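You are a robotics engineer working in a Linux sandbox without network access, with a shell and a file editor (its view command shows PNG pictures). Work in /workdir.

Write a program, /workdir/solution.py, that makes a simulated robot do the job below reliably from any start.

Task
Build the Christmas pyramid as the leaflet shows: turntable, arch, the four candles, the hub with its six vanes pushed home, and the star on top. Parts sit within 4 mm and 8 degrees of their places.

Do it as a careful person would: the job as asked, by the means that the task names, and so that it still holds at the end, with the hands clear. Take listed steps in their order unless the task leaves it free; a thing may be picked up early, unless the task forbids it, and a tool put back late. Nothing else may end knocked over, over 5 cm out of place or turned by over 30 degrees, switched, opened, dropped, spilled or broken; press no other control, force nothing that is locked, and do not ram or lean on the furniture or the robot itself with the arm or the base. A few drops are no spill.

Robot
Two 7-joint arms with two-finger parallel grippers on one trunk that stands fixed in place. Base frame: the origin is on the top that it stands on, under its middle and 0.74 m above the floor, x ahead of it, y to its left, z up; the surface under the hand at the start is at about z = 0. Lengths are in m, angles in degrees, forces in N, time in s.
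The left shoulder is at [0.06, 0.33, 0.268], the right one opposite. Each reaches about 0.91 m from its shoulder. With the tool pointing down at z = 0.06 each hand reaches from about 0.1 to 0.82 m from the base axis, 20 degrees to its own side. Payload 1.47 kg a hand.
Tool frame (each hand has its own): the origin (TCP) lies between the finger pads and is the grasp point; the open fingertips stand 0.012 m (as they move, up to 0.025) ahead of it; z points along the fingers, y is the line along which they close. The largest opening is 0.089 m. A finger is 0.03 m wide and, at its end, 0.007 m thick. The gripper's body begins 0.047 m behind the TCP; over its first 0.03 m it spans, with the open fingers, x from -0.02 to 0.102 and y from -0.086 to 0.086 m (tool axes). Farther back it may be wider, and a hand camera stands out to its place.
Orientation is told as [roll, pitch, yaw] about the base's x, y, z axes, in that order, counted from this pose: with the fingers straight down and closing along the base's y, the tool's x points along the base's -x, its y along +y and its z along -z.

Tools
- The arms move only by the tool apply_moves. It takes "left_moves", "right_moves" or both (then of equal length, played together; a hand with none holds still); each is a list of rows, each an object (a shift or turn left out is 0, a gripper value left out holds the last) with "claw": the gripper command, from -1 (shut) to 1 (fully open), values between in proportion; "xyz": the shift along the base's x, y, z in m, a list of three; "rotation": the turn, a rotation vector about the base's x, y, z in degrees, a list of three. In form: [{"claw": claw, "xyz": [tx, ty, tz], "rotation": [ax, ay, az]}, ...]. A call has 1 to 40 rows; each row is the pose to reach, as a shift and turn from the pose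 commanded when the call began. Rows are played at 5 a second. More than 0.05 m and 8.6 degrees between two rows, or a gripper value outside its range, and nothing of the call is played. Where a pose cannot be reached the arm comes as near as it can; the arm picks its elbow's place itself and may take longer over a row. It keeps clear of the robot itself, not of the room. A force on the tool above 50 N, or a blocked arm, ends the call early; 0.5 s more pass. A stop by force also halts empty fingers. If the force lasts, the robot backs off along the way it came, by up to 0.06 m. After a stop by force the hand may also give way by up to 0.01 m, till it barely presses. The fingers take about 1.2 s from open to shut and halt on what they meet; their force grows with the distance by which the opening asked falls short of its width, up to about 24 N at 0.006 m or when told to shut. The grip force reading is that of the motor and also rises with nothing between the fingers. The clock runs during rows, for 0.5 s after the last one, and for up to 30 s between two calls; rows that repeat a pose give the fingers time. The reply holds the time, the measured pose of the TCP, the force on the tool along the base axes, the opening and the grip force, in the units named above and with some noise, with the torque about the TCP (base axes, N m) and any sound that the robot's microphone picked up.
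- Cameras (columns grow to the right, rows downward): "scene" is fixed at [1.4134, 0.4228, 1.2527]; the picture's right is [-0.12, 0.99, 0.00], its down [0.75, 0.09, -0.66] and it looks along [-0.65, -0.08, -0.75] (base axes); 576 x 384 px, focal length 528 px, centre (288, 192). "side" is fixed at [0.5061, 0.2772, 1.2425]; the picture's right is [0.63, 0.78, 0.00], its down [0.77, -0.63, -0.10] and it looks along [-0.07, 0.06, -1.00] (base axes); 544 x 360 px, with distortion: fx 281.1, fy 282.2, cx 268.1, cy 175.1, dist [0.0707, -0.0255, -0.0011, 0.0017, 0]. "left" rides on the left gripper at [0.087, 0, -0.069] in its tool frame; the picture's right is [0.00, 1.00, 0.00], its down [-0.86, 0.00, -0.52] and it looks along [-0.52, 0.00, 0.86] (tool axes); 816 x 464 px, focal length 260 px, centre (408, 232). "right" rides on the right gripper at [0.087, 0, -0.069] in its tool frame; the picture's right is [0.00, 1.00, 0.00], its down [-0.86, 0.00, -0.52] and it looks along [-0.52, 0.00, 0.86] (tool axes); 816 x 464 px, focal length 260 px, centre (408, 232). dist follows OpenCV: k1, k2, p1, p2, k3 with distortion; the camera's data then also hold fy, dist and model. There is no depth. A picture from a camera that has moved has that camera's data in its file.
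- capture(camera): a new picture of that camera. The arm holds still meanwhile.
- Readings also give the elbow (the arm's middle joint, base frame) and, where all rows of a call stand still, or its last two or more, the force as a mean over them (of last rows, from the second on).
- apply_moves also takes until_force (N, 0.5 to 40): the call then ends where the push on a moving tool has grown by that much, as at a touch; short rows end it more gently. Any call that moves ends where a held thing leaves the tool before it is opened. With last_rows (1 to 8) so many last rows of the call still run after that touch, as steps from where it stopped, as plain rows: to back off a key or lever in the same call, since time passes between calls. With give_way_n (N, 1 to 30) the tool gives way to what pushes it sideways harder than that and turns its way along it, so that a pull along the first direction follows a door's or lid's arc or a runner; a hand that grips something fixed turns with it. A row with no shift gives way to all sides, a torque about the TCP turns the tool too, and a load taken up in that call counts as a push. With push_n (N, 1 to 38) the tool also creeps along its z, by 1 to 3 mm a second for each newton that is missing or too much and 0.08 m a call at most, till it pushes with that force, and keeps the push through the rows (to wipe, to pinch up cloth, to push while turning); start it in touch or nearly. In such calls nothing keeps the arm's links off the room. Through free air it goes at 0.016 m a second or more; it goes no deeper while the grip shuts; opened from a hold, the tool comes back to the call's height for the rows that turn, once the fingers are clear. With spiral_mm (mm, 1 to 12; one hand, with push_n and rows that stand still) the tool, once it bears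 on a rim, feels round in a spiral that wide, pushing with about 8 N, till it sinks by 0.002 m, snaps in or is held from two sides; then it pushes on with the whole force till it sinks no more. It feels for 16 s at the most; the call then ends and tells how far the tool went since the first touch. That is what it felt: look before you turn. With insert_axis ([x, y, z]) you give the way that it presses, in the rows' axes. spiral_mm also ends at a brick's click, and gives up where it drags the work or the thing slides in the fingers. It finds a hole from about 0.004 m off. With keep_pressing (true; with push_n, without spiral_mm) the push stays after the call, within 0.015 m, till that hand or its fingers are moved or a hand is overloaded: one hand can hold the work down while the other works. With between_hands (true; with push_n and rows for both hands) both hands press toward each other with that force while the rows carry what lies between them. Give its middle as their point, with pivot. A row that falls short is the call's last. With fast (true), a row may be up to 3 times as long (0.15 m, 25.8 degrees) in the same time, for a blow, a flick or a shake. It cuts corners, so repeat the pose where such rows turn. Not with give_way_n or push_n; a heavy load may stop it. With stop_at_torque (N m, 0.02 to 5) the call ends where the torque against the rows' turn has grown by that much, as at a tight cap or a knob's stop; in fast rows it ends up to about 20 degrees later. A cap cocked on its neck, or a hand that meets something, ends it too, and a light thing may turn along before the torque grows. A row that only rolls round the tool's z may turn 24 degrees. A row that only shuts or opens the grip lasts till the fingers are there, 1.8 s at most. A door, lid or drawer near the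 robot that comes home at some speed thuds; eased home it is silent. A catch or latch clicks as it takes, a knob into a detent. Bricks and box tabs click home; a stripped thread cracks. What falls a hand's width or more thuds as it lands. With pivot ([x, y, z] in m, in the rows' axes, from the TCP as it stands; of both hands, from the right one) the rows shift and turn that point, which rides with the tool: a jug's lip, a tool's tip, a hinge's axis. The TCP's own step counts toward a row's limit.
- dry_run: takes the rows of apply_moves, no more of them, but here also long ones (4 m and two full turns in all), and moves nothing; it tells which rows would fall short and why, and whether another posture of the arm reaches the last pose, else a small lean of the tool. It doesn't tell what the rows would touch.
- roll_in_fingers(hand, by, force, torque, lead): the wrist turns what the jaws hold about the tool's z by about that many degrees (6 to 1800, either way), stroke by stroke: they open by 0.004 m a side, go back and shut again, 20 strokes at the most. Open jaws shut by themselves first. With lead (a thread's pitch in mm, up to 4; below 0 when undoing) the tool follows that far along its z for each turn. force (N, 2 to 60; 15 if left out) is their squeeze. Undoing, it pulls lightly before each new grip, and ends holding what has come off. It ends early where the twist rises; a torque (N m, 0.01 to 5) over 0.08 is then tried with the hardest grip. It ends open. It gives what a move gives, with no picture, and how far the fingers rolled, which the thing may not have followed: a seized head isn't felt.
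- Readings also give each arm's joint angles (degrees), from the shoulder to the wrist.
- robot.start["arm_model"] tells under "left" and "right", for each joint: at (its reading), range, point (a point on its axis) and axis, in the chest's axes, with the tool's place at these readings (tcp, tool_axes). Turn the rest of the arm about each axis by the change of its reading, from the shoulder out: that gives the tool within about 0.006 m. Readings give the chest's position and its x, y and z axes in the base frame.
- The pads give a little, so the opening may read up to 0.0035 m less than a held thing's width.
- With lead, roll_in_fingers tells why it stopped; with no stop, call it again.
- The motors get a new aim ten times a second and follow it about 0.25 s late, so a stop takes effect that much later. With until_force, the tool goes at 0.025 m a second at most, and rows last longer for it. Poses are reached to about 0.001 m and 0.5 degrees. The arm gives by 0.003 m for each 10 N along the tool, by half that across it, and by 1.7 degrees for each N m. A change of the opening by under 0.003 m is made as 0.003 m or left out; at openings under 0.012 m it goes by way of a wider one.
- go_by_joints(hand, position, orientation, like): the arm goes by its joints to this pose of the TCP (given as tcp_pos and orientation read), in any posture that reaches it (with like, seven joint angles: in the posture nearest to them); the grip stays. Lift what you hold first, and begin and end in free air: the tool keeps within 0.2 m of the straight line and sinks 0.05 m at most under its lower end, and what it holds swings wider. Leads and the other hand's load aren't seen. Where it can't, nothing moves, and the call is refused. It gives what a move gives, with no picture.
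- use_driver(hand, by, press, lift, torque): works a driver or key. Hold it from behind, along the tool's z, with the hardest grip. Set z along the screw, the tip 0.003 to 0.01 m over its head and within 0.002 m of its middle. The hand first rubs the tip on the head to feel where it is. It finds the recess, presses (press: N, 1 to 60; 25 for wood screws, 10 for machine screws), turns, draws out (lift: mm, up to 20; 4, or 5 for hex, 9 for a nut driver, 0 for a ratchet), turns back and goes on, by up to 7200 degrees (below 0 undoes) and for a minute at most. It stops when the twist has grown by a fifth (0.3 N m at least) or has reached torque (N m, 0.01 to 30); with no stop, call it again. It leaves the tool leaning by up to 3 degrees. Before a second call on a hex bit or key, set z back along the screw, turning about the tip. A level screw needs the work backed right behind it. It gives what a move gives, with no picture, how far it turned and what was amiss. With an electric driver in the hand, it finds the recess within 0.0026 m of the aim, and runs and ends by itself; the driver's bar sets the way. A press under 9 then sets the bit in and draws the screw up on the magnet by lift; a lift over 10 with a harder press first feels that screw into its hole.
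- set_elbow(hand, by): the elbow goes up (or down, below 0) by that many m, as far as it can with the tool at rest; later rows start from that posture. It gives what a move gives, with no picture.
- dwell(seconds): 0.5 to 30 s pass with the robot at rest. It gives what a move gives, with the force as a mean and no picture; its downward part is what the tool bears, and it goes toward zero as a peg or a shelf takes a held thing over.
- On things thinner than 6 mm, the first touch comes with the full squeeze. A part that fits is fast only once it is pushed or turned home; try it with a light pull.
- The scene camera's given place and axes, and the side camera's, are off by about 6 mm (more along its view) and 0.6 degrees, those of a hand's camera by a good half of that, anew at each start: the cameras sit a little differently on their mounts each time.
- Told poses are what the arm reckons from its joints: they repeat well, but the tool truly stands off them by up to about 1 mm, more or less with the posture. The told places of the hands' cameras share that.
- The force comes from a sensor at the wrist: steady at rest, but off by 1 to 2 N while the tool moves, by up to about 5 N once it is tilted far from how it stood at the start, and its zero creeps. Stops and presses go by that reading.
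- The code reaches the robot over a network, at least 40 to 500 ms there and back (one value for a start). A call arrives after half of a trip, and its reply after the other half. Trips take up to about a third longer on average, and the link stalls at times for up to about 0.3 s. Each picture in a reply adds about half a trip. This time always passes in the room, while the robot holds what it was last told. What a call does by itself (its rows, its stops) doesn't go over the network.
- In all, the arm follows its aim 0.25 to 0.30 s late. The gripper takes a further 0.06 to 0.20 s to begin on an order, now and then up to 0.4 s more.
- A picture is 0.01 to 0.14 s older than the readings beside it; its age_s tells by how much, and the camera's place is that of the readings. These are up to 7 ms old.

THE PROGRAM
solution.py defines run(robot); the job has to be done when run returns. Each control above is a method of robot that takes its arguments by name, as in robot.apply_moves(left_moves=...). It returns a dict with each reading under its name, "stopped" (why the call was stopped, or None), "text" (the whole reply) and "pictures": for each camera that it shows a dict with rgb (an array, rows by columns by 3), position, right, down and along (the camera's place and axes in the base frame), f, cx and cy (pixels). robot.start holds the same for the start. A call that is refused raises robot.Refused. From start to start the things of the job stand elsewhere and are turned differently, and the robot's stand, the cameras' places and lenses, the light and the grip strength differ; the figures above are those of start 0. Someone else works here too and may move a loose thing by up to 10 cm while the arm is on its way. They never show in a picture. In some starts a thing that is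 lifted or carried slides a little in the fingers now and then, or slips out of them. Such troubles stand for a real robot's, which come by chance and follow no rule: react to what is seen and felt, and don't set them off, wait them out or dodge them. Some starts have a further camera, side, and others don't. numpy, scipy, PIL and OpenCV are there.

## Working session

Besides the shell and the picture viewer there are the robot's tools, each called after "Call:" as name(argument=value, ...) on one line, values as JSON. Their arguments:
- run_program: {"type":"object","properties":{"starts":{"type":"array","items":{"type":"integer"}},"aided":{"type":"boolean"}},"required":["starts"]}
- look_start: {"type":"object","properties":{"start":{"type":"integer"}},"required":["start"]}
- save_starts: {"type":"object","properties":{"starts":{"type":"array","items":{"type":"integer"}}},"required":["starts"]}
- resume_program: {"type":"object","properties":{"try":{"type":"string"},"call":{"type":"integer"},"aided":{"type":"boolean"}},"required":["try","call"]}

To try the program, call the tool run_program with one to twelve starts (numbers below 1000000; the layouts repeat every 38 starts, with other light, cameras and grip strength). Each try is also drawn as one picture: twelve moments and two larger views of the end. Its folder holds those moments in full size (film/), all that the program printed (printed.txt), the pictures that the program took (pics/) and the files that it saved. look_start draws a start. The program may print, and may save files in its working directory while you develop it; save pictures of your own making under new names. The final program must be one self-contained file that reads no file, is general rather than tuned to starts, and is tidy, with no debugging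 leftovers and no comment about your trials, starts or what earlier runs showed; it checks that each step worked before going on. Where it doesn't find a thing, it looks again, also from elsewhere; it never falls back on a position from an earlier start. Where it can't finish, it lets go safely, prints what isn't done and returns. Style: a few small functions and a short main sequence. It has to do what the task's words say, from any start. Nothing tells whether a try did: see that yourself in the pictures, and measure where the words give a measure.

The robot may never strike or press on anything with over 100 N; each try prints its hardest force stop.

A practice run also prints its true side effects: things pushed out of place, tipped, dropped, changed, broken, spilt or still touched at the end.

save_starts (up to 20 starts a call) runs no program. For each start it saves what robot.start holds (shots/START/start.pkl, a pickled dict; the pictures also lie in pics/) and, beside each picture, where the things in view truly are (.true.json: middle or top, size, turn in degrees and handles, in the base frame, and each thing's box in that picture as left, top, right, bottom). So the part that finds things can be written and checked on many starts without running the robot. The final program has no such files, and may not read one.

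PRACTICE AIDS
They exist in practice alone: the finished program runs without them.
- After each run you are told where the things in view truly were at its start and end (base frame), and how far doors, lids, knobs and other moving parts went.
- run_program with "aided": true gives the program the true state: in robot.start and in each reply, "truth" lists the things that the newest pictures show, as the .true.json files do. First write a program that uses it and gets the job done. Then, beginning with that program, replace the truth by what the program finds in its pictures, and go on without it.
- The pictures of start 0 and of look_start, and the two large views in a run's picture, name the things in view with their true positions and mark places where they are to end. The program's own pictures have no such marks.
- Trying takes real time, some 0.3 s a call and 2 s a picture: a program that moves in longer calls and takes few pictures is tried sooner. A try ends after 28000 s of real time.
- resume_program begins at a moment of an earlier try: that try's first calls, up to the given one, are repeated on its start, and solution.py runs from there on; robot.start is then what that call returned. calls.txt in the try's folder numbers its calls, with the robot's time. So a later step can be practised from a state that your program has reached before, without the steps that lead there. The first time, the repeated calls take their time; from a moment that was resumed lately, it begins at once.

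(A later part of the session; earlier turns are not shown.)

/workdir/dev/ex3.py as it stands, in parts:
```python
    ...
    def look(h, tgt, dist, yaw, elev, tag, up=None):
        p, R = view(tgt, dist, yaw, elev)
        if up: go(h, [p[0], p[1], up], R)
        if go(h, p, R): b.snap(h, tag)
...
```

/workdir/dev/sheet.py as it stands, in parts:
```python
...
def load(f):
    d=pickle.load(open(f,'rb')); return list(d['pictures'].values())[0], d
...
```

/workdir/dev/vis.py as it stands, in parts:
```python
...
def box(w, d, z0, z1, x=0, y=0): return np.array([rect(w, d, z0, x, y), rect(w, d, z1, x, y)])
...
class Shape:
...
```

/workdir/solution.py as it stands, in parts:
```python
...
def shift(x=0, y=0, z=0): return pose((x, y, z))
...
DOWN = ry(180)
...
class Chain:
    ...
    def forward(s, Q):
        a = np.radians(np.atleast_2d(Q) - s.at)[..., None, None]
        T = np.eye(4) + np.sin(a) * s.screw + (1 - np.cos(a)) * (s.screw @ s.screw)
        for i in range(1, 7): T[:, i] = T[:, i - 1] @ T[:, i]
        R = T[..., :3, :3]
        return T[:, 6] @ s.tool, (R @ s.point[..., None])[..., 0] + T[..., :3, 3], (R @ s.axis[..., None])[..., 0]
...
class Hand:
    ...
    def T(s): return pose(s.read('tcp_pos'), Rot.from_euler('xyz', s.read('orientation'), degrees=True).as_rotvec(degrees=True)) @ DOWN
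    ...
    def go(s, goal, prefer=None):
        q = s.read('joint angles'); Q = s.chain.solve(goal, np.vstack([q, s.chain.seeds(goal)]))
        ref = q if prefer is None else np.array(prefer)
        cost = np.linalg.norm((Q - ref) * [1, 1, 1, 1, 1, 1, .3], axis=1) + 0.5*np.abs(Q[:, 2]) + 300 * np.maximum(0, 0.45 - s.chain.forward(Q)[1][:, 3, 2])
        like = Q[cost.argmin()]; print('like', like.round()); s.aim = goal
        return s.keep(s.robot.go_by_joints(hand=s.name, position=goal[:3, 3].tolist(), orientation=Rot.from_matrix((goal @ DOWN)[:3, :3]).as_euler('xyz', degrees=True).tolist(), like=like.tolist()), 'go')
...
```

View /workdir/tmp/a.png

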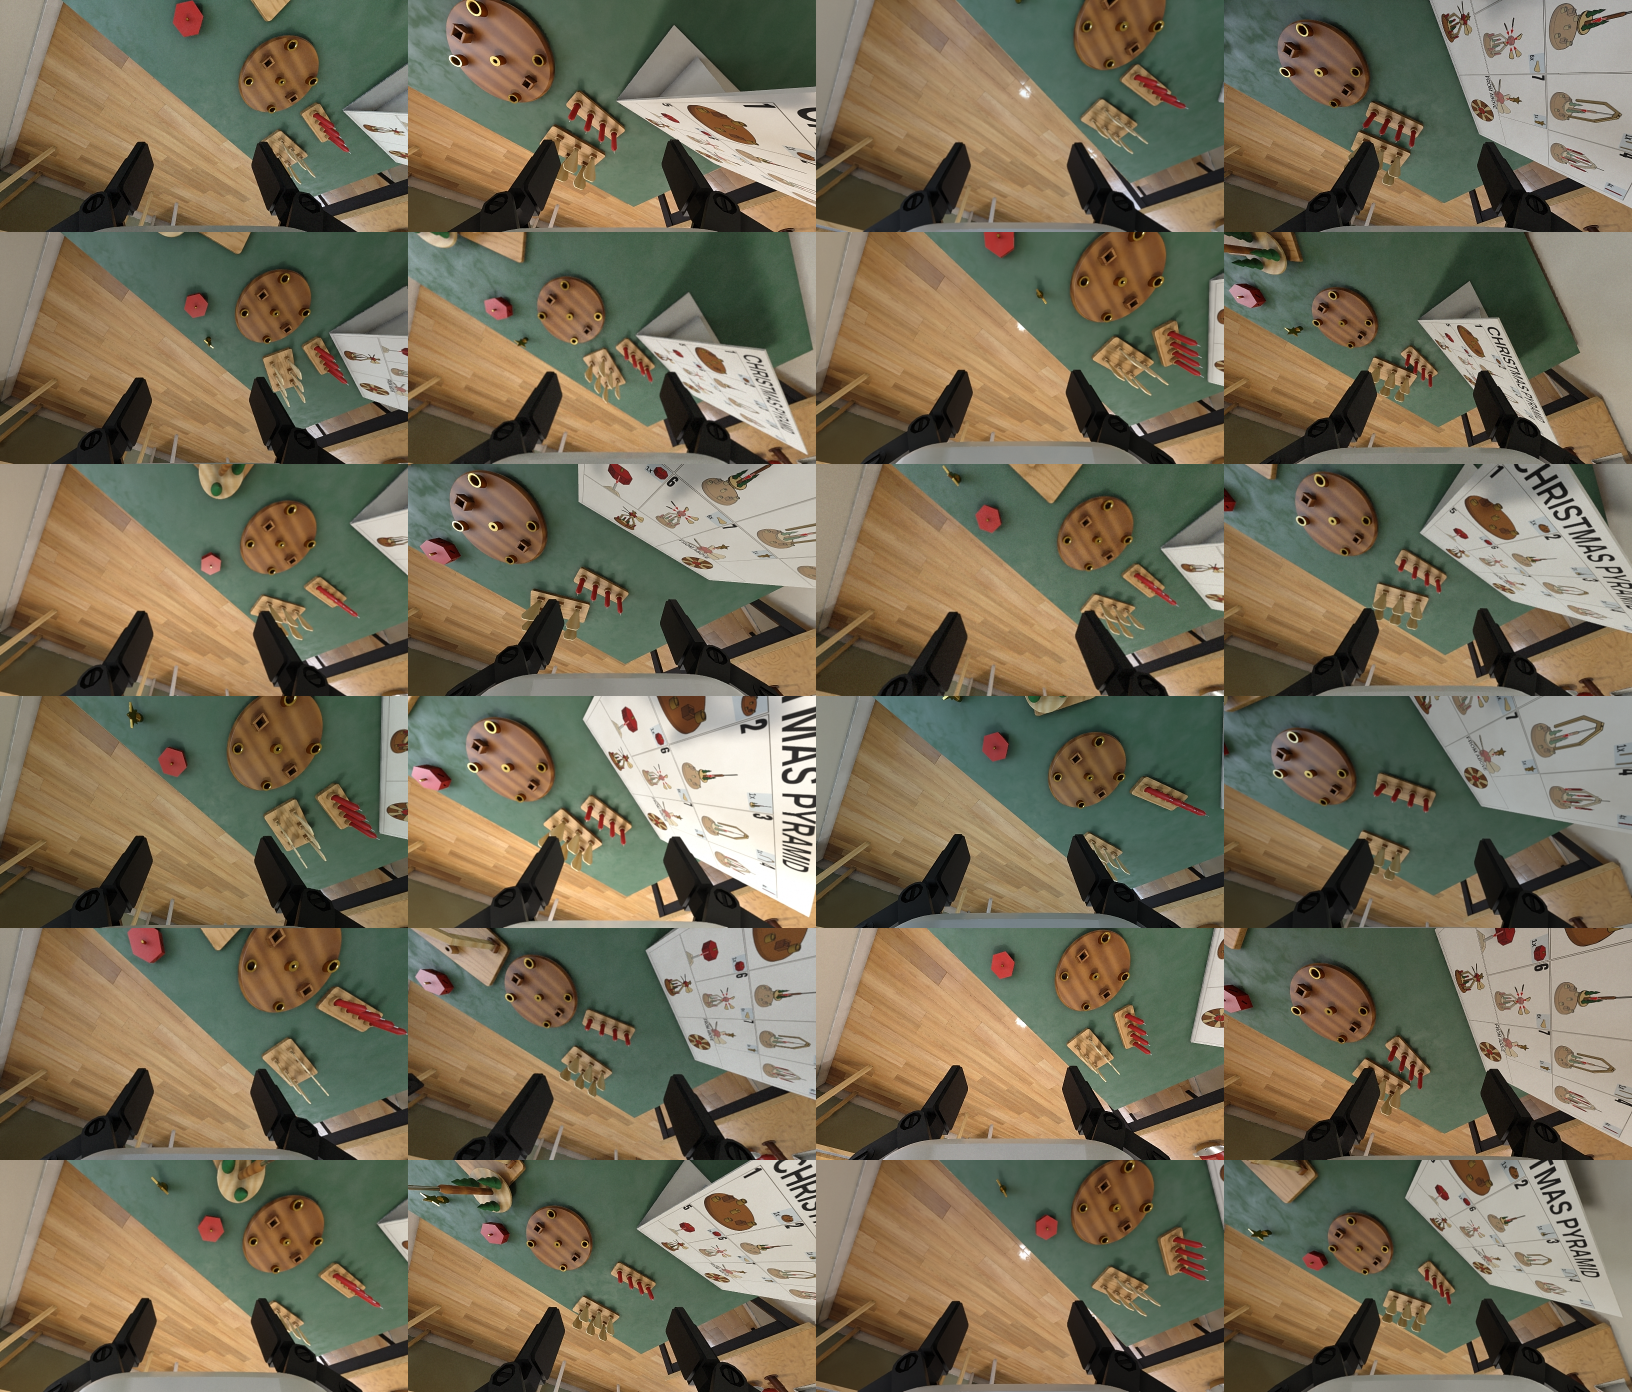

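```bash
cd /workdir; cat > dev/tail.py <<'E'


# ======== development tail: records every call; can replay the first calls of an earlier try
import pickle, time, sys, contextlib, traceback, os
class Recorder:
    def __init__(s, robot, replay=None, upto=0):
        s.robot, s.Refused, s.log, s.t0 = robot, getattr(robot, 'Refused', Exception), [], time.time()
        s.file = open('calls.pkl', 'wb') if robot is not None else None
        s.old = []
        if replay:
            with open(replay, 'rb') as f:
                try:
                    while True: s.old.append(pickle.load(f))
                except EOFError: pass
        s.start = s.old.pop(0) if replay else robot.start
        s.upto, s.n, s.truth = upto, 0, s.start.get('truth', [])
        s.save(s.start)
    def save(s, x):
        if s.file: pickle.dump(x, s.file); s.file.flush()
    def __getattr__(s, name):
        def call(**kw):
            t = time.time()
            if s.n < s.upto:
                was, okw, rep = s.old.pop(0)
                if was != name: raise SystemExit(f'replay differs at {s.n}: {was} / {name}')
            elif s.robot is None: raise SystemExit('end of replay')
            else:
                try: rep = getattr(s.robot, name)(**kw)
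                except s.Refused as e: rep = str(e)
            s.save((name, kw, rep))
            if isinstance(rep, str):
                print('   REFUSED', name, rep); raise s.Refused(rep)
            s.n += 1; s.truth = rep.get('truth', s.truth)
            h = kw.get('hand') or kw.get('camera') or ('left' if 'left_moves' in kw else 'right')
            head = f'   [{s.n} {time.time() - s.t0:.0f}s/{time.time() - t:.1f}] {name[:7]} {h}'
            if name == 'capture': print(head)
            else:
                extra = [l for l in rep['text'].split('\n') if not l.startswith(('left_', 'right_', 'time_s', 'chest', 'left joints', 'right joints'))]
                print(head, f"t={rep['time_s']}", (np.array(rep[h + '_tcp_pos']) * 1000).round(1), rep[h + '_orientation'], 'F', rep[h + '_force'], 'w', round(rep[h + '_width'] * 1000, 1),
                      np.round(rep[h + '_joint angles']).astype(int) if name[0] == 'g' else '', ' | '.join(extra)[:160])
            return rep
        return call
np.set_printoptions(precision=2, suppress=True, linewidth=200)
REPLAY = (None, 0)
plain_run = run
def run(robot):
    with open('log.txt', 'w', buffering=1) as f, contextlib.redirect_stdout(f):
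        try: plain_run(Recorder(robot, *REPLAY))
        except BaseException: traceback.print_exc(file=f); raise
E
cat > dev/survey.py <<'E'
class Cell:
    def __init__(self, robot):
        self.robot, self.things = robot, [Frame(shape=TRUNK), Frame(shape=Shape([box(2000, 2000, 0, 270, 500)]))]
        self.hands = self.left, self.right = Hand(self, 'left'), Hand(self, 'right')
        self.left.parking, self.right.parking = -35, -10
SURVEY = {'left': [(450, 400, -10), (480, 340, -100), (330, 250, -170), (470, 330, -260)], 'right': [(430, 30, 20), (300, -120, -100), (320, -30, -200)]}
def run(robot):
    cell = Cell(robot)
    for hand in cell.hands:
        hand.other.park()
        for x, y, yaw in SURVEY[hand.name]:
            hand.go(shift(x, y, 320) @ turn(z=yaw) @ DOWN); hand.look()
E
cd tmp; python - <<'E'
from lib import *
import pickle
np.set_printoptions(precision=0,suppress=True,linewidth=150)
d=pickle.load(open('../shots/2/start.pkl','rb'))
for h,b in (('left',-35),('right',-10)):
  k=Linkage(d,h)
  for q in ([b,-30,0,125,0,85,0],[b,-30,0,118,0,92,0],[b,-35,0,122,0,93,0]): T,P,A=k.forward(q); print(h,T[0,:3,3],T[0,:3,2]*100,P[0,3])
E
cd ..; sed -i 's/HOME = np.array(\[0, -30, 0, 125, 0, 85, 0\])/HOME = np.array([0, -30, 0, 118, 0, 92, 0])/' src/4_motion.py; cat src/[1-4]*.py dev/survey.py dev/tail.py > solution.py
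```

```text
left [325. 515. 349.] [   0.    0. -100.] [-23. 272. 548.]
left [318. 510. 391.] [   0.    0. -100.] [-23. 272. 548.]
left [297. 496. 387.] [   0.    0. -100.] [-42. 258. 538.]
right [ 378. -386.  349.] [   0.    0. -100.] [ -39. -312.  548.]
right [ 370. -385.  391.] [   0.    0. -100.] [ -39. -312.  548.]
right [ 345. -380.  387.] [   0.    0. -100.] [ -63. -308.  538.]
```

Call:
run_program(starts=[24], aided=true)

```text
start 24: the program ran to its end; ended at 24 s after 17 calls; force stops 0; side effects: none; picture: runs/017_start24/film.png
truly, at the start (base frame, m): pyramid turntable middle [0.116, 0.175, 0.098], turned 52.0 degrees; pyramid arch middle [0.235, 0.109, 0.094], turned 43.0 degrees; pyramid hub middle [0.363, -0.049, 0.019], turned 33.0 degrees; pyramid star middle [0.057, 0.07, 0.026], turned 91.0 degrees; pyramid vane middle [0.65, 0.28, 0.055], turned -43.0 degrees; pyramid vane middle [0.691, 0.323, 0.055], turned -43.0 degrees; pyramid vane middle [0.733, 0.367, 0.055], turned -43.0 degrees; pyramid vane middle [0.614, 0.314, 0.055], turned -43.0 degrees; pyramid vane middle [0.655, 0.358, 0.055], turned -43.0 degrees; pyramid vane middle [0.696, 0.401, 0.055], turned -43.0 degrees; pyramid candle middle [0.471, 0.373, 0.049], turned 67.0 degrees; pyramid candle middle [0.488, 0.411, 0.049], turned 67.0 degrees; pyramid candle middle [0.504, 0.45, 0.049], turned 67.0 degrees; pyramid candle middle [0.521, 0.489, 0.049], turned 67.0 degrees; pyramid base middle [0.4, 0.237, 0.019], turned 45.0 degrees; parts board middle [0.266, 0.076, 0.015], turned 43.0 degrees
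truly, at the end (base frame, m): pyramid turntable middle [0.116, 0.175, 0.098], turned 52.0 degrees; pyramid arch middle [0.235, 0.109, 0.094], turned 43.0 degrees; pyramid hub middle [0.363, -0.049, 0.019], turned 33.0 degrees; pyramid star middle [0.057, 0.07, 0.026], turned 91.0 degrees; pyramid vane middle [0.65, 0.28, 0.055], turned -43.0 degrees; pyramid vane middle [0.691, 0.323, 0.055], turned -43.0 degrees; pyramid vane middle [0.733, 0.367, 0.055], turned -43.0 degrees; pyramid vane middle [0.614, 0.314, 0.055], turned -43.0 degrees; pyramid vane middle [0.655, 0.358, 0.055], turned -43.0 degrees; pyramid vane middle [0.696, 0.401, 0.055], turned -43.0 degrees; pyramid candle middle [0.471, 0.373, 0.049], turned 67.0 degrees; pyramid candle middle [0.488, 0.411, 0.049], turned 67.0 degrees; pyramid candle middle [0.504, 0.45, 0.049], turned 67.0 degrees; pyramid candle middle [0.521, 0.489, 0.049], turned 67.0 degrees; parts board middle [0.266, 0.076, 0.015], turned 43.0 degrees; leaflet middle [0.41, 0.723, 0.133], turned 34.0 degrees
```

```bash
cd /workdir; cat runs/017_start24/log.txt
```

```text
   [1 3s/2.9] go_by_j right t=1.8 [ 369.2 -384.9  540.2] [0.4, 0.2, -70.1] F [-0.1, -0.1, 0.1] w 88.8 [ -10  -17    0   80    0  116 -120] 
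   [2 4s/1.4] go_by_j right t=3.4 [ 369.5 -384.8  389.9] [0.0, 0.2, -70.0] F [-0.1, 0.1, 0.2] w 88.8 [  -9  -30   -1  118    0   92 -120] 
   [3 5s/0.9] go_by_j left t=4.4 [449.9 400.  320.3] [-0.1, 0.1, -9.9] F [-0.1, -0.2, -0.2] w 88.8 [-58 -22  39 118  14  80 147] 
   [4 8s/2.6] capture left
   [5 10s/2.1] go_by_j left t=6.8 [480.6 339.4 320.3] [0.1, -0.1, -100.1] F [0.0, -0.1, -0.1] w 88.8 [ -1 -12   0 114   0  77  78] 
   [6 13s/2.5] capture left
   [7 15s/1.9] go_by_j left t=8.8 [329.8 250.3 320. ] [0.0, -0.1, -170.0] F [0.3, 0.5, -0.2] w 88.8 [ 17 -39  -1 136   0  84  27] 
   [8 16s/1.8] capture left
   [9 20s/3.0] go_by_j left t=11.9 [470.3 330.1 320.2] [0.1, 0.1, 100.1] F [-0.2, -0.3, 0.2] w 88.8 [  1 -13  -1 116   0  78 -80] 
   [10 22s/2.5] capture left
   [11 24s/2.1] go_by_j left t=14.3 [318.9 509.3 389.9] [-0.1, -0.1, 134.8] F [0.1, 0.4, 0.0] w 88.8 [-33 -30  -1 118  -1  92 -79] 
   [12 27s/3.2] go_by_j right t=16.9 [430.3  28.4 320.6] [-0.2, 0.1, 20.0] F [0.0, 0.2, 0.1] w 88.8 [  41    7    3   93    0   80 -156] 
   [13 30s/2.5] capture right
   [14 34s/3.9] go_by_j right t=21.0 [ 299.9 -119.4  319.8] [0.1, -0.1, -100.1] F [-0.3, -0.4, 0.0] w 88.8 [ 41 -31   0 131   0  81 -39] 
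   [15 36s/2.0] capture right
   [16 39s/2.9] go_by_j right t=24.1 [320.2 -29.6 319.9] [0.1, 0.0, 159.9] F [-0.3, 0.1, -0.1] w 88.8 [ 47 -16   2 118   0  78  69] 
   [17 41s/2.1] capture right
```

Call:
run_program(starts=[38,40,50,57,58,61,69,75], aided=true)

```text
start 38: the program ran to its end; ended at 24 s after 16 calls; force stops 0; side effects: none; picture: runs/018_start38/film.png
truly, at the start (base frame, m): pyramid turntable middle [0.151, 0.069, 0.11], turned -40.0 degrees; pyramid arch middle [0.134, 0.191, 0.094], turned 48.0 degrees; pyramid hub middle [0.272, 0.009, 0.019], turned 10.0 degrees; pyramid star middle [0.114, -0.109, 0.026], turned 44.0 degrees; pyramid vane middle [0.65, 0.277, 0.055], turned -40.0 degrees; pyramid vane middle [0.689, 0.322, 0.055], turned -40.0 degrees; pyramid vane middle [0.727, 0.368, 0.055], turned -40.0 degrees; pyramid vane middle [0.612, 0.309, 0.055], turned -40.0 degrees; pyramid vane middle [0.651, 0.355, 0.055], turned -40.0 degrees; pyramid vane middle [0.689, 0.401, 0.055], turned -40.0 degrees; pyramid candle middle [0.504, 0.378, 0.049], turned 45.0 degrees; pyramid candle middle [0.533, 0.408, 0.049], turned 45.0 degrees; pyramid candle middle [0.563, 0.438, 0.049], turned 45.0 degrees; pyramid candle middle [0.592, 0.468, 0.049], turned 45.0 degrees; pyramid base middle [0.4, 0.237, 0.019], turned 45.0 degrees; candle block middle [0.548, 0.423, 0.012], turned 45.0 degrees
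truly, at the end (base frame, m): pyramid turntable middle [0.151, 0.069, 0.11], turned -40.0 degrees; pyramid arch middle [0.134, 0.191, 0.094], turned 48.0 degrees; pyramid hub middle [0.272, 0.009, 0.019], turned 10.0 degrees; pyramid star middle [0.114, -0.109, 0.026], turned 44.0 degrees; pyramid vane middle [0.65, 0.277, 0.055], turned -40.0 degrees; pyramid vane middle [0.689, 0.322, 0.055], turned -40.0 degrees; pyramid vane middle [0.727, 0.368, 0.055], turned -40.0 degrees; pyramid vane middle [0.612, 0.309, 0.055], turned -40.0 degrees; pyramid vane middle [0.651, 0.355, 0.055], turned -40.0 degrees; pyramid vane middle [0.689, 0.401, 0.055], turned -40.0 degrees; pyramid candle middle [0.504, 0.378, 0.049], turned 45.0 degrees; pyramid candle middle [0.533, 0.408, 0.049], turned 45.0 degrees; pyramid candle middle [0.563, 0.438, 0.049], turned 45.0 degrees; pyramid candle middle [0.592, 0.468, 0.049], turned 45.0 degrees; parts board middle [0.168, 0.161, 0.015], turned 48.0 degrees; pyramid base middle [0.4, 0.237, 0.019], turned 45.0 degrees

start 40: the program ran to its end; ended at 31 s after 16 calls; force stops 0; side effects: none; picture: runs/018_start40/film.png
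truly, at the start (base frame, m): pyramid turntable middle [0.554, 0.129, 0.098], turned -54.0 degrees; pyramid arch middle [0.141, 0.098, 0.094], turned 53.0 degrees; pyramid hub middle [0.412, 0.026, 0.019], turned 29.0 degrees; pyramid star middle [0.236, -0.185, 0.026], turned 44.0 degrees; pyramid vane middle [0.679, 0.304, 0.055], turned -19.0 degrees; pyramid vane middle [0.699, 0.361, 0.055], turned -19.0 degrees; pyramid vane middle [0.719, 0.417, 0.055], turned -19.0 degrees; pyramid vane middle [0.632, 0.321, 0.055], turned -19.0 degrees; pyramid vane middle [0.652, 0.377, 0.055], turned -19.0 degrees; pyramid vane middle [0.672, 0.434, 0.055], turned -19.0 degrees; pyramid candle middle [0.496, 0.397, 0.049], turned 45.0 degrees; pyramid candle middle [0.526, 0.427, 0.049], turned 45.0 degrees; pyramid candle middle [0.555, 0.456, 0.049], turned 45.0 degrees; pyramid candle middle [0.585, 0.486, 0.049], turned 45.0 degrees; candle block middle [0.54, 0.442, 0.012], turned 45.0 degrees; pyramid base middle [0.4, 0.237, 0.019], turned 45.0 degrees
truly, at the end (base frame, m): pyramid turntable middle [0.554, 0.129, 0.098], turned -54.0 degrees; pyramid arch middle [0.141, 0.098, 0.094], turned 53.0 degrees; pyramid hub middle [0.412, 0.026, 0.019], turned 29.0 degrees; pyramid star middle [0.236, -0.185, 0.026], turned 44.0 degrees; pyramid vane middle [0.679, 0.304, 0.055], turned -19.0 degrees; pyramid vane middle [0.699, 0.361, 0.055], turned -19.0 degrees; pyramid vane middle [0.719, 0.417, 0.055], turned -19.0 degrees; pyramid vane middle [0.632, 0.321, 0.055], turned -19.0 degrees; pyramid vane middle [0.652, 0.377, 0.055], turned -19.0 degrees; pyramid vane middle [0.672, 0.434, 0.055], turned -19.0 degrees; pyramid candle middle [0.496, 0.397,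 0.049], turned 45.0 degrees; pyramid candle middle [0.526, 0.427, 0.049], turned 45.0 degrees; pyramid candle middle [0.555, 0.456, 0.049], turned 45.0 degrees; pyramid candle middle [0.585, 0.486, 0.049], turned 45.0 degrees; parts board middle [0.177, 0.071, 0.015], turned 53.0 degrees; pyramid base middle [0.4, 0.237, 0.019], turned 45.0 degrees

start 50: the program ran to its end; ended at 26 s after 16 calls; force stops 0; side effects: none; picture: runs/018_start50/film.png
truly, at the start (base frame, m): pyramid turntable middle [0.251, 0.068, 0.11], turned -108.0 degrees; pyramid arch middle [0.153, 0.086, 0.094], turned 54.0 degrees; pyramid hub middle [0.464, 0.053, 0.019], turned 28.0 degrees; pyramid star middle [0.127, 0.158, 0.026], turned 136.0 degrees; pyramid vane middle [0.67, 0.253, 0.055], turned -19.0 degrees; pyramid vane middle [0.689, 0.31, 0.055], turned -19.0 degrees; pyramid vane middle [0.708, 0.366, 0.055], turned -19.0 degrees; pyramid vane middle [0.622, 0.269, 0.055], turned -19.0 degrees; pyramid vane middle [0.642, 0.326, 0.055], turned -19.0 degrees; pyramid vane middle [0.661, 0.383, 0.055], turned -19.0 degrees; pyramid candle middle [0.545, 0.413, 0.049], turned 58.0 degrees; pyramid candle middle [0.567, 0.448, 0.049], turned 58.0 degrees; pyramid candle middle [0.59, 0.484, 0.049], turned 58.0 degrees; pyramid candle middle [0.612, 0.519, 0.049], turned 58.0 degrees; leaflet middle [0.369, 0.653, 0.133], turned 61.0 degrees; pyramid base middle [0.4, 0.237, 0.019], turned 45.0 degrees
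truly, at the end (base frame, m): pyramid turntable middle [0.251, 0.068, 0.11], turned -108.0 degrees; pyramid arch middle [0.153, 0.086, 0.094], turned 54.0 degrees; pyramid hub middle [0.464, 0.053, 0.019], turned 28.0 degrees; pyramid star middle [0.127, 0.158, 0.026], turned 136.0 degrees; pyramid vane middle [0.67, 0.253, 0.055], turned -19.0 degrees; pyramid vane middle [0.689, 0.31, 0.055], turned -19.0 degrees; pyramid vane middle [0.708, 0.366, 0.055], turned -19.0 degrees; pyramid vane middle [0.622, 0.269, 0.055], turned -19.0 degrees; pyramid vane middle [0.642, 0.326, 0.055], turned -19.0 degrees; pyramid vane middle [0.661, 0.383, 0.055], turned -19.0 degrees; pyramid candle middle [0.545, 0.413, 0.049], turned 58.0 degrees; pyramid candle middle [0.567, 0.448, 0.049], turned 58.0 degrees; pyramid candle middle [0.59, 0.484, 0.049], turned 58.0 degrees; pyramid candle middle [0.612, 0.519, 0.049], turned 58.0 degrees; leaflet middle [0.369, 0.653, 0.133], turned 61.0 degrees; parts board middle [0.189, 0.06, 0.015], turned 54.0 degrees

start 57: the program ran to its end; ended at 26 s after 17 calls; force stops 0; side effects: none; picture: runs/018_start57/film.png
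truly, at the start (base frame, m): pyramid turntable middle [0.202, 0.104, 0.112], turned 39.0 degrees; pyramid arch middle [0.152, 0.166, 0.094], turned 39.0 degrees; pyramid hub middle [0.383, -0.002, 0.019], turned 58.0 degrees; pyramid star middle [0.29, -0.114, 0.026], turned 83.0 degrees; pyramid vane middle [0.689, 0.319, 0.055], turned -31.0 degrees; pyramid vane middle [0.72, 0.371, 0.055], turned -31.0 degrees; pyramid vane middle [0.751, 0.422, 0.055], turned -31.0 degrees; pyramid vane middle [0.646, 0.345, 0.055], turned -31.0 degrees; pyramid vane middle [0.677, 0.397, 0.055], turned -31.0 degrees; pyramid vane middle [0.709, 0.448, 0.055], turned -31.0 degrees; pyramid candle middle [0.486, 0.363, 0.049], turned 68.0 degrees; pyramid candle middle [0.502, 0.402, 0.049], turned 68.0 degrees; pyramid candle middle [0.518, 0.441, 0.049], turned 68.0 degrees; pyramid candle middle [0.534, 0.48, 0.049], turned 68.0 degrees; leaflet middle [0.357, 0.639, 0.133], turned 39.0 degrees; candle block middle [0.51, 0.421, 0.012], turned 68.0 degrees
truly, at the end (base frame, m): pyramid turntable middle [0.202, 0.104, 0.112], turned 39.0 degrees; pyramid arch middle [0.152, 0.166, 0.094], turned 39.0 degrees; pyramid hub middle [0.383, -0.002, 0.019], turned 58.0 degrees; pyramid star middle [0.29, -0.114, 0.026], turned 83.0 degrees; pyramid vane middle [0.689, 0.319, 0.055], turned -31.0 degrees; pyramid vane middle [0.72, 0.371, 0.055], turned -31.0 degrees; pyramid vane middle [0.751, 0.422, 0.055], turned -31.0 degrees; pyramid vane middle [0.646, 0.345, 0.055], turned -31.0 degrees; pyramid vane middle [0.677, 0.397, 0.055], turned -31.0 degrees; pyramid vane middle [0.709, 0.448, 0.055], turned -31.0 degrees; pyramid candle middle [0.486, 0.363, 0.049],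 turned 68.0 degrees; pyramid candle middle [0.502, 0.402, 0.049], turned 68.0 degrees; pyramid candle middle [0.518, 0.441, 0.049], turned 68.0 degrees; pyramid candle middle [0.534, 0.48, 0.049], turned 68.0 degrees; leaflet middle [0.357, 0.639, 0.133], turned 39.0 degrees; parts board middle [0.18, 0.131, 0.015], turned 39.0 degrees

start 58: the program ran to its end; ended at 28 s after 18 calls; force stops 0; side effects: none; picture: runs/018_start58/film.png
truly, at the start (base frame, m): pyramid turntable middle [0.129, 0.181, 0.098], turned 169.0 degrees; pyramid arch middle [0.204, 0.089, 0.094], turned 44.0 degrees; pyramid hub middle [0.394, 0.004, 0.019], turned 27.0 degrees; pyramid star middle [0.106, -0.072, 0.026], turned -84.0 degrees; pyramid vane middle [0.68, 0.276, 0.055], turned -44.0 degrees; pyramid vane middle [0.722, 0.32, 0.055], turned -44.0 degrees; pyramid vane middle [0.763, 0.363, 0.055], turned -44.0 degrees; pyramid vane middle [0.644, 0.311, 0.055], turned -44.0 degrees; pyramid vane middle [0.686, 0.354, 0.055], turned -44.0 degrees; pyramid vane middle [0.727, 0.398, 0.055], turned -44.0 degrees; pyramid candle middle [0.543, 0.358, 0.049], turned 80.0 degrees; pyramid candle middle [0.55, 0.399, 0.049], turned 80.0 degrees; pyramid candle middle [0.558, 0.441, 0.049], turned 80.0 degrees; pyramid candle middle [0.566, 0.482, 0.049], turned 80.0 degrees; leaflet middle [0.411, 0.628, 0.133], turned 58.0 degrees; pyramid base middle [0.4, 0.237, 0.019], turned 45.0 degrees
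truly, at the end (base frame, m): pyramid turntable middle [0.129, 0.181, 0.098], turned 169.0 degrees; pyramid arch middle [0.204, 0.089, 0.094], turned 44.0 degrees; pyramid hub middle [0.394, 0.004, 0.019], turned 27.0 degrees; pyramid star middle [0.106, -0.072, 0.026], turned -84.0 degrees; pyramid vane middle [0.68, 0.276, 0.055], turned -44.0 degrees; pyramid vane middle [0.722, 0.32, 0.055], turned -44.0 degrees; pyramid vane middle [0.763, 0.363, 0.055], turned -44.0 degrees; pyramid vane middle [0.644, 0.311, 0.055], turned -44.0 degrees; pyramid vane middle [0.686, 0.354, 0.055], turned -44.0 degrees; pyramid vane middle [0.727, 0.398, 0.055], turned -44.0 degrees; pyramid candle middle [0.543, 0.358, 0.049], turned 80.0 degrees; pyramid candle middle [0.55, 0.399, 0.049], turned 80.0 degrees; pyramid candle middle [0.558, 0.441, 0.049], turned 80.0 degrees; pyramid candle middle [0.566, 0.482, 0.049], turned 80.0 degrees; parts board middle [0.235, 0.057, 0.015], turned 44.0 degrees; leaflet middle [0.411, 0.628, 0.133], turned 58.0 degrees

start 61: the program ran to its end; ended at 24 s after 16 calls; force stops 0; side effects: none; picture: runs/018_start61/film.png
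truly, at the start (base frame, m): pyramid turntable middle [0.123, 0.189, 0.098], turned 58.0 degrees; pyramid arch middle [0.141, 0.071, 0.094], turned 45.0 degrees; pyramid hub middle [0.392, -0.016, 0.019], turned 22.0 degrees; pyramid star middle [0.29, 0.005, 0.026], turned -144.0 degrees; pyramid vane middle [0.612, 0.213, 0.055], turned -54.0 degrees; pyramid vane middle [0.66, 0.248, 0.055], turned -54.0 degrees; pyramid vane middle [0.709, 0.283, 0.055], turned -54.0 degrees; pyramid vane middle [0.582, 0.253, 0.055], turned -54.0 degrees; pyramid vane middle [0.631, 0.288, 0.055], turned -54.0 degrees; pyramid vane middle [0.679, 0.324, 0.055], turned -54.0 degrees; pyramid candle middle [0.529, 0.379, 0.049], turned 44.0 degrees; pyramid candle middle [0.559, 0.409, 0.049], turned 44.0 degrees; pyramid candle middle [0.589, 0.438, 0.049], turned 44.0 degrees; pyramid candle middle [0.619, 0.468, 0.049], turned 44.0 degrees; leaflet middle [0.367, 0.516, 0.133], turned 46.0 degrees; pyramid base middle [0.364, 0.201, 0.019], turned 45.0 degrees
truly, at the end (base frame, m): pyramid turntable middle [0.123, 0.189, 0.098], turned 58.0 degrees; pyramid arch middle [0.141, 0.071, 0.094], turned 45.0 degrees; pyramid hub middle [0.392, -0.016, 0.019], turned 22.0 degrees; pyramid star middle [0.29, 0.005, 0.026], turned -144.0 degrees; pyramid vane middle [0.612, 0.213, 0.055], turned -54.0 degrees; pyramid vane middle [0.66, 0.248, 0.055], turned -54.0 degrees; pyramid vane middle [0.709, 0.283, 0.055], turned -54.0 degrees; pyramid vane middle [0.582, 0.253, 0.055], turned -54.0 degrees; pyramid vane middle [0.631, 0.288, 0.055], turned -54.0 degrees; pyramid vane middle [0.679, 0.324, 0.055], turned -54.0 degrees; pyramid candle middle [0.529, 0.379, 0.049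], turned 44.0 degrees; pyramid candle middle [0.559, 0.409, 0.049], turned 44.0 degrees; pyramid candle middle [0.589, 0.438, 0.049], turned 44.0 degrees; pyramid candle middle [0.619, 0.468, 0.049], turned 44.0 degrees; leaflet middle [0.367, 0.516, 0.133], turned 46.0 degrees; parts board middle [0.173, 0.039, 0.015], turned 45.0 degrees

start 69: the program ran to its end; ended at 24 s after 17 calls; force stops 0; side effects: none; picture: runs/018_start69/film.png
truly, at the start (base frame, m): pyramid turntable middle [0.207, -0.007, 0.11], turned 53.0 degrees; pyramid arch middle [0.188, 0.104, 0.094], turned 53.0 degrees; pyramid hub middle [0.437, 0.013, 0.019], turned 47.0 degrees; pyramid star middle [0.189, 0.322, 0.026], turned 60.0 degrees; pyramid vane middle [0.63, 0.223, 0.055], turned -52.0 degrees; pyramid vane middle [0.678, 0.26, 0.055], turned -52.0 degrees; pyramid vane middle [0.725, 0.297, 0.055], turned -52.0 degrees; pyramid vane middle [0.6, 0.263, 0.055], turned -52.0 degrees; pyramid vane middle [0.647, 0.3, 0.055], turned -52.0 degrees; pyramid vane middle [0.694, 0.337, 0.055], turned -52.0 degrees; pyramid candle middle [0.522, 0.44, 0.049], turned 63.0 degrees; pyramid candle middle [0.541, 0.477, 0.049], turned 63.0 degrees; pyramid candle middle [0.56, 0.515, 0.049], turned 63.0 degrees; pyramid candle middle [0.578, 0.553, 0.049], turned 63.0 degrees; leaflet middle [0.369, 0.578, 0.133], turned 48.0 degrees; pyramid base middle [0.4, 0.237, 0.019], turned 45.0 degrees
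truly, at the end (base frame, m): pyramid turntable middle [0.207, -0.007, 0.11], turned 53.0 degrees; pyramid arch middle [0.188, 0.104, 0.094], turned 53.0 degrees; pyramid hub middle [0.437, 0.013, 0.019], turned 47.0 degrees; pyramid star middle [0.189, 0.322, 0.026], turned 60.0 degrees; pyramid vane middle [0.63, 0.223, 0.055], turned -52.0 degrees; pyramid vane middle [0.678, 0.26, 0.055], turned -52.0 degrees; pyramid vane middle [0.725, 0.297, 0.055], turned -52.0 degrees; pyramid vane middle [0.6, 0.263, 0.055], turned -52.0 degrees; pyramid vane middle [0.647, 0.3, 0.055], turned -52.0 degrees; pyramid vane middle [0.694, 0.337, 0.055], turned -52.0 degrees; pyramid candle middle [0.522, 0.44, 0.049], turned 63.0 degrees; pyramid candle middle [0.541, 0.477, 0.049], turned 63.0 degrees; pyramid candle middle [0.56, 0.515, 0.049], turned 63.0 degrees; pyramid candle middle [0.578, 0.553, 0.049], turned 63.0 degrees; leaflet middle [0.369, 0.578, 0.133], turned 48.0 degrees; parts board middle [0.224, 0.077, 0.015], turned 53.0 degrees

start 75: the program ran to its end; ended at 26 s after 16 calls; force stops 0; side effects: none; picture: runs/018_start75/film.png
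truly, at the start (base frame, m): pyramid turntable middle [0.139, 0.111, 0.11], turned -79.0 degrees; pyramid arch middle [0.091, 0.191, 0.094], turned 55.0 degrees; pyramid hub middle [0.371, -0.001, 0.019], turned 56.0 degrees; pyramid star middle [0.441, 0.057, 0.026], turned 92.0 degrees; pyramid vane middle [0.657, 0.294, 0.055], turned -20.0 degrees; pyramid vane middle [0.678, 0.35, 0.055], turned -20.0 degrees; pyramid vane middle [0.699, 0.406, 0.055], turned -20.0 degrees; pyramid vane middle [0.61, 0.311, 0.055], turned -20.0 degrees; pyramid vane middle [0.631, 0.367, 0.055], turned -20.0 degrees; pyramid vane middle [0.652, 0.423, 0.055], turned -20.0 degrees; pyramid candle middle [0.473, 0.386, 0.049], turned 50.0 degrees; pyramid candle middle [0.5, 0.418, 0.049], turned 50.0 degrees; pyramid candle middle [0.527, 0.45, 0.049], turned 50.0 degrees; pyramid candle middle [0.554, 0.482, 0.049], turned 50.0 degrees; pyramid base middle [0.4, 0.237, 0.019], turned 45.0 degrees; candle block middle [0.513, 0.434, 0.012], turned 50.0 degrees
truly, at the end (base frame, m): pyramid turntable middle [0.139, 0.111, 0.11], turned -79.0 degrees; pyramid arch middle [0.091, 0.191, 0.094], turned 55.0 degrees; pyramid hub middle [0.371, -0.001, 0.019], turned 56.0 degrees; pyramid star middle [0.441, 0.057, 0.026], turned 92.0 degrees; pyramid vane middle [0.657, 0.294, 0.055], turned -20.0 degrees; pyramid vane middle [0.678, 0.35, 0.055], turned -20.0 degrees; pyramid vane middle [0.699, 0.406, 0.055], turned -20.0 degrees; pyramid vane middle [0.61, 0.311, 0.055], turned -20.0 degrees; pyramid vane middle [0.631, 0.367, 0.055], turned -20.0 degrees; pyramid vane middle [0.652, 0.423, 0.055], turned -20.0 degrees; pyramid candle middle [0.473, 0.386, 0.049],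 turned 50.0 degrees; pyramid candle middle [0.5, 0.418, 0.049], turned 50.0 degrees; pyramid candle middle [0.527, 0.45, 0.049], turned 50.0 degrees; pyramid candle middle [0.554, 0.482, 0.049], turned 50.0 degrees; leaflet middle [0.459, 0.72, 0.133], turned 44.0 degrees; pyramid base middle [0.4, 0.237, 0.019], turned 45.0 degrees
```

```bash
cd /workdir; ls -la --time-style=full-iso runs/*/log.txt | tail -9; cat > dev/rec.py <<'E'
import pickle, numpy as np
def load(run):
    out=[]
    with open(f'/workdir/runs/{run}/calls.pkl','rb') as f:
        try:
            while True: out.append(pickle.load(f))
        except EOFError: pass
    return out[0], out[1:]
def pics(run):
    start,calls=load(run)
    return [(h,start['pictures'][h]) for h in('left','right')]+[(kw['camera'],rep['pictures'][kw['camera']]) for n,kw,rep in calls if n=='capture']
def truths(run):
    start,calls=load(run); T={}
    for rep in [start]+[c[2] for c in calls if not isinstance(c[2],str)]:
        for t in rep.get('truth',[]): T.setdefault(t['name'],{})[str(t['centre'])]=t
    return {k:list(v.values()) for k,v in T.items()}
E
python - <<'E'
import sys; sys.path.insert(0,'/workdir/dev')
from rec import *; import cv2
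ims=[cv2.resize(p['rgb'],None,fx=.68,fy=.68,interpolation=cv2.INTER_AREA) for h,p in pics('017_start24')]
cv2.imwrite('/workdir/tmp/a.png',np.vstack([np.hstack(ims[i:i+3]) for i in range(0,9,3)])[...,::-1])
E
```

```text
-rw-r--r-- 1 agent agent 1546 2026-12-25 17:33:04.446555774 +0000 runs/017_start24/log.txt
-rw-r--r-- 1 agent agent 1400 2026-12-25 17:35:15.546561303 +0000 runs/018_start38/log.txt
-rw-r--r-- 1 agent agent 1405 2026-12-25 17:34:51.350560283 +0000 runs/018_start40/log.txt
-rw-r--r-- 1 agent agent 1399 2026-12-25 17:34:46.474560077 +0000 runs/018_start50/log.txt
-rw-r--r-- 1 agent agent 1540 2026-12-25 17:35:19.638561476 +0000 runs/018_start57/log.txt
-rw-r--r-- 1 agent agent 1672 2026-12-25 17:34:47.634560126 +0000 runs/018_start58/log.txt
-rw-r--r-- 1 agent agent 1402 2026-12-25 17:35:15.082561284 +0000 runs/018_start61/log.txt
-rw-r--r-- 1 agent agent 1536 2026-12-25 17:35:18.046561409 +0000 runs/018_start69/log.txt
-rw-r--r-- 1 agent agent 1402 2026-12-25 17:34:49.146560190 +0000 runs/018_start75/log.txt
```

View /workdir/tmp/a.png

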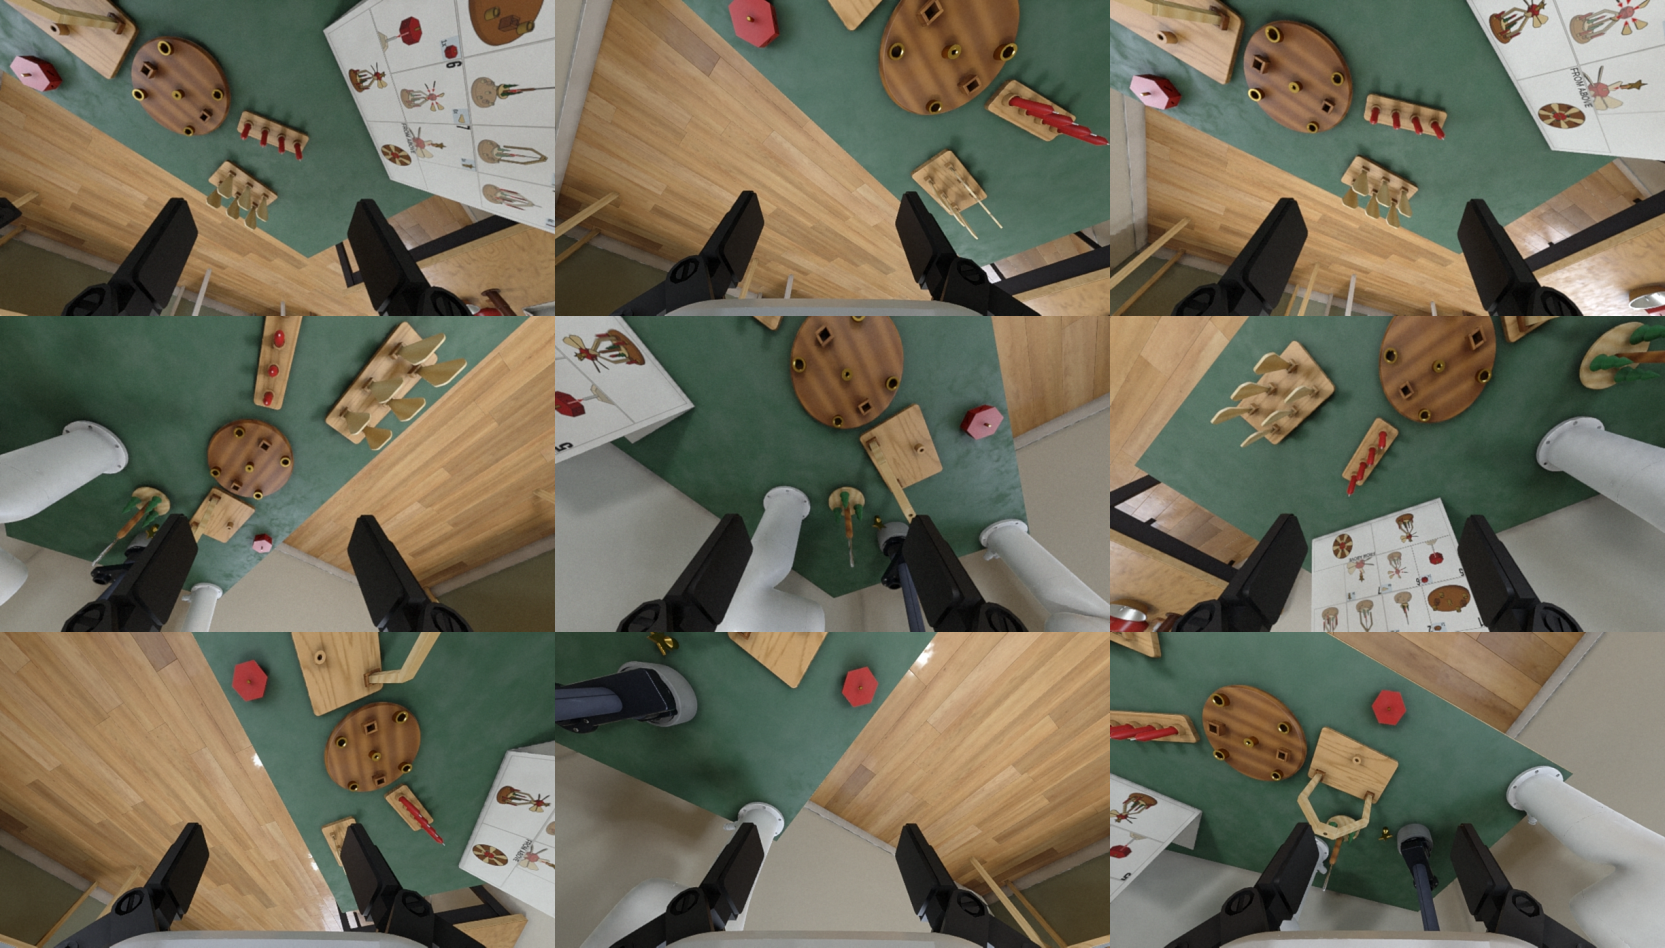

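```bash
cd /workdir; cat > tmp/cls.py <<'E'
import sys; sys.path.insert(0,'/workdir/dev'); sys.path.insert(0,'/workdir/tmp')
from rec import *; import cv2
def classes(rgb):
    r,g,b=np.log(cv2.GaussianBlur(rgb.astype(np.float32)/255,(0,0),0.7)+0.05).transpose(2,0,1)
    u,v=r-g,g-b
    soft=lambda x: np.clip(x/0.08+.5,0,1)
    green=soft(-u-0.1)*soft(0.45-v)
    red=soft(u-1.0*np.maximum(v,0)-0.2)
    warm=soft(u+v-0.38)*soft(u+0.05)*(1-red)
    white=soft(0.3-np.abs(u+v))*(1-green)*(1-red)*soft(g+1.0)
    return green,red,warm,white
ims=[]
for run,k in (('018_start38',6),('018_start40',3),('018_start50',4),('018_start57',5),('018_start58',8),('018_start61',2),('018_start69',4),('018_start75',3)):
    p=pics(run)[k][1]['rgb']; g,r,w,wh=classes(p)
    m=(g[...,None]*(0,120,0)+r[...,None]*(255,0,0)+w[...,None]*(255,200,0)+wh[...,None]*(200,200,255)).clip(0,255).astype(np.uint8)
    ims+= [cv2.resize(x,None,fx=.52,fy=.52,interpolation=cv2.INTER_AREA) for x in (p,m)]
cv2.imwrite('/workdir/tmp/a.png',np.vstack([np.hstack(ims[i:i+4]) for i in range(0,16,4)])[...,::-1])
E
python tmp/cls.py
```

```text
(no output)
```

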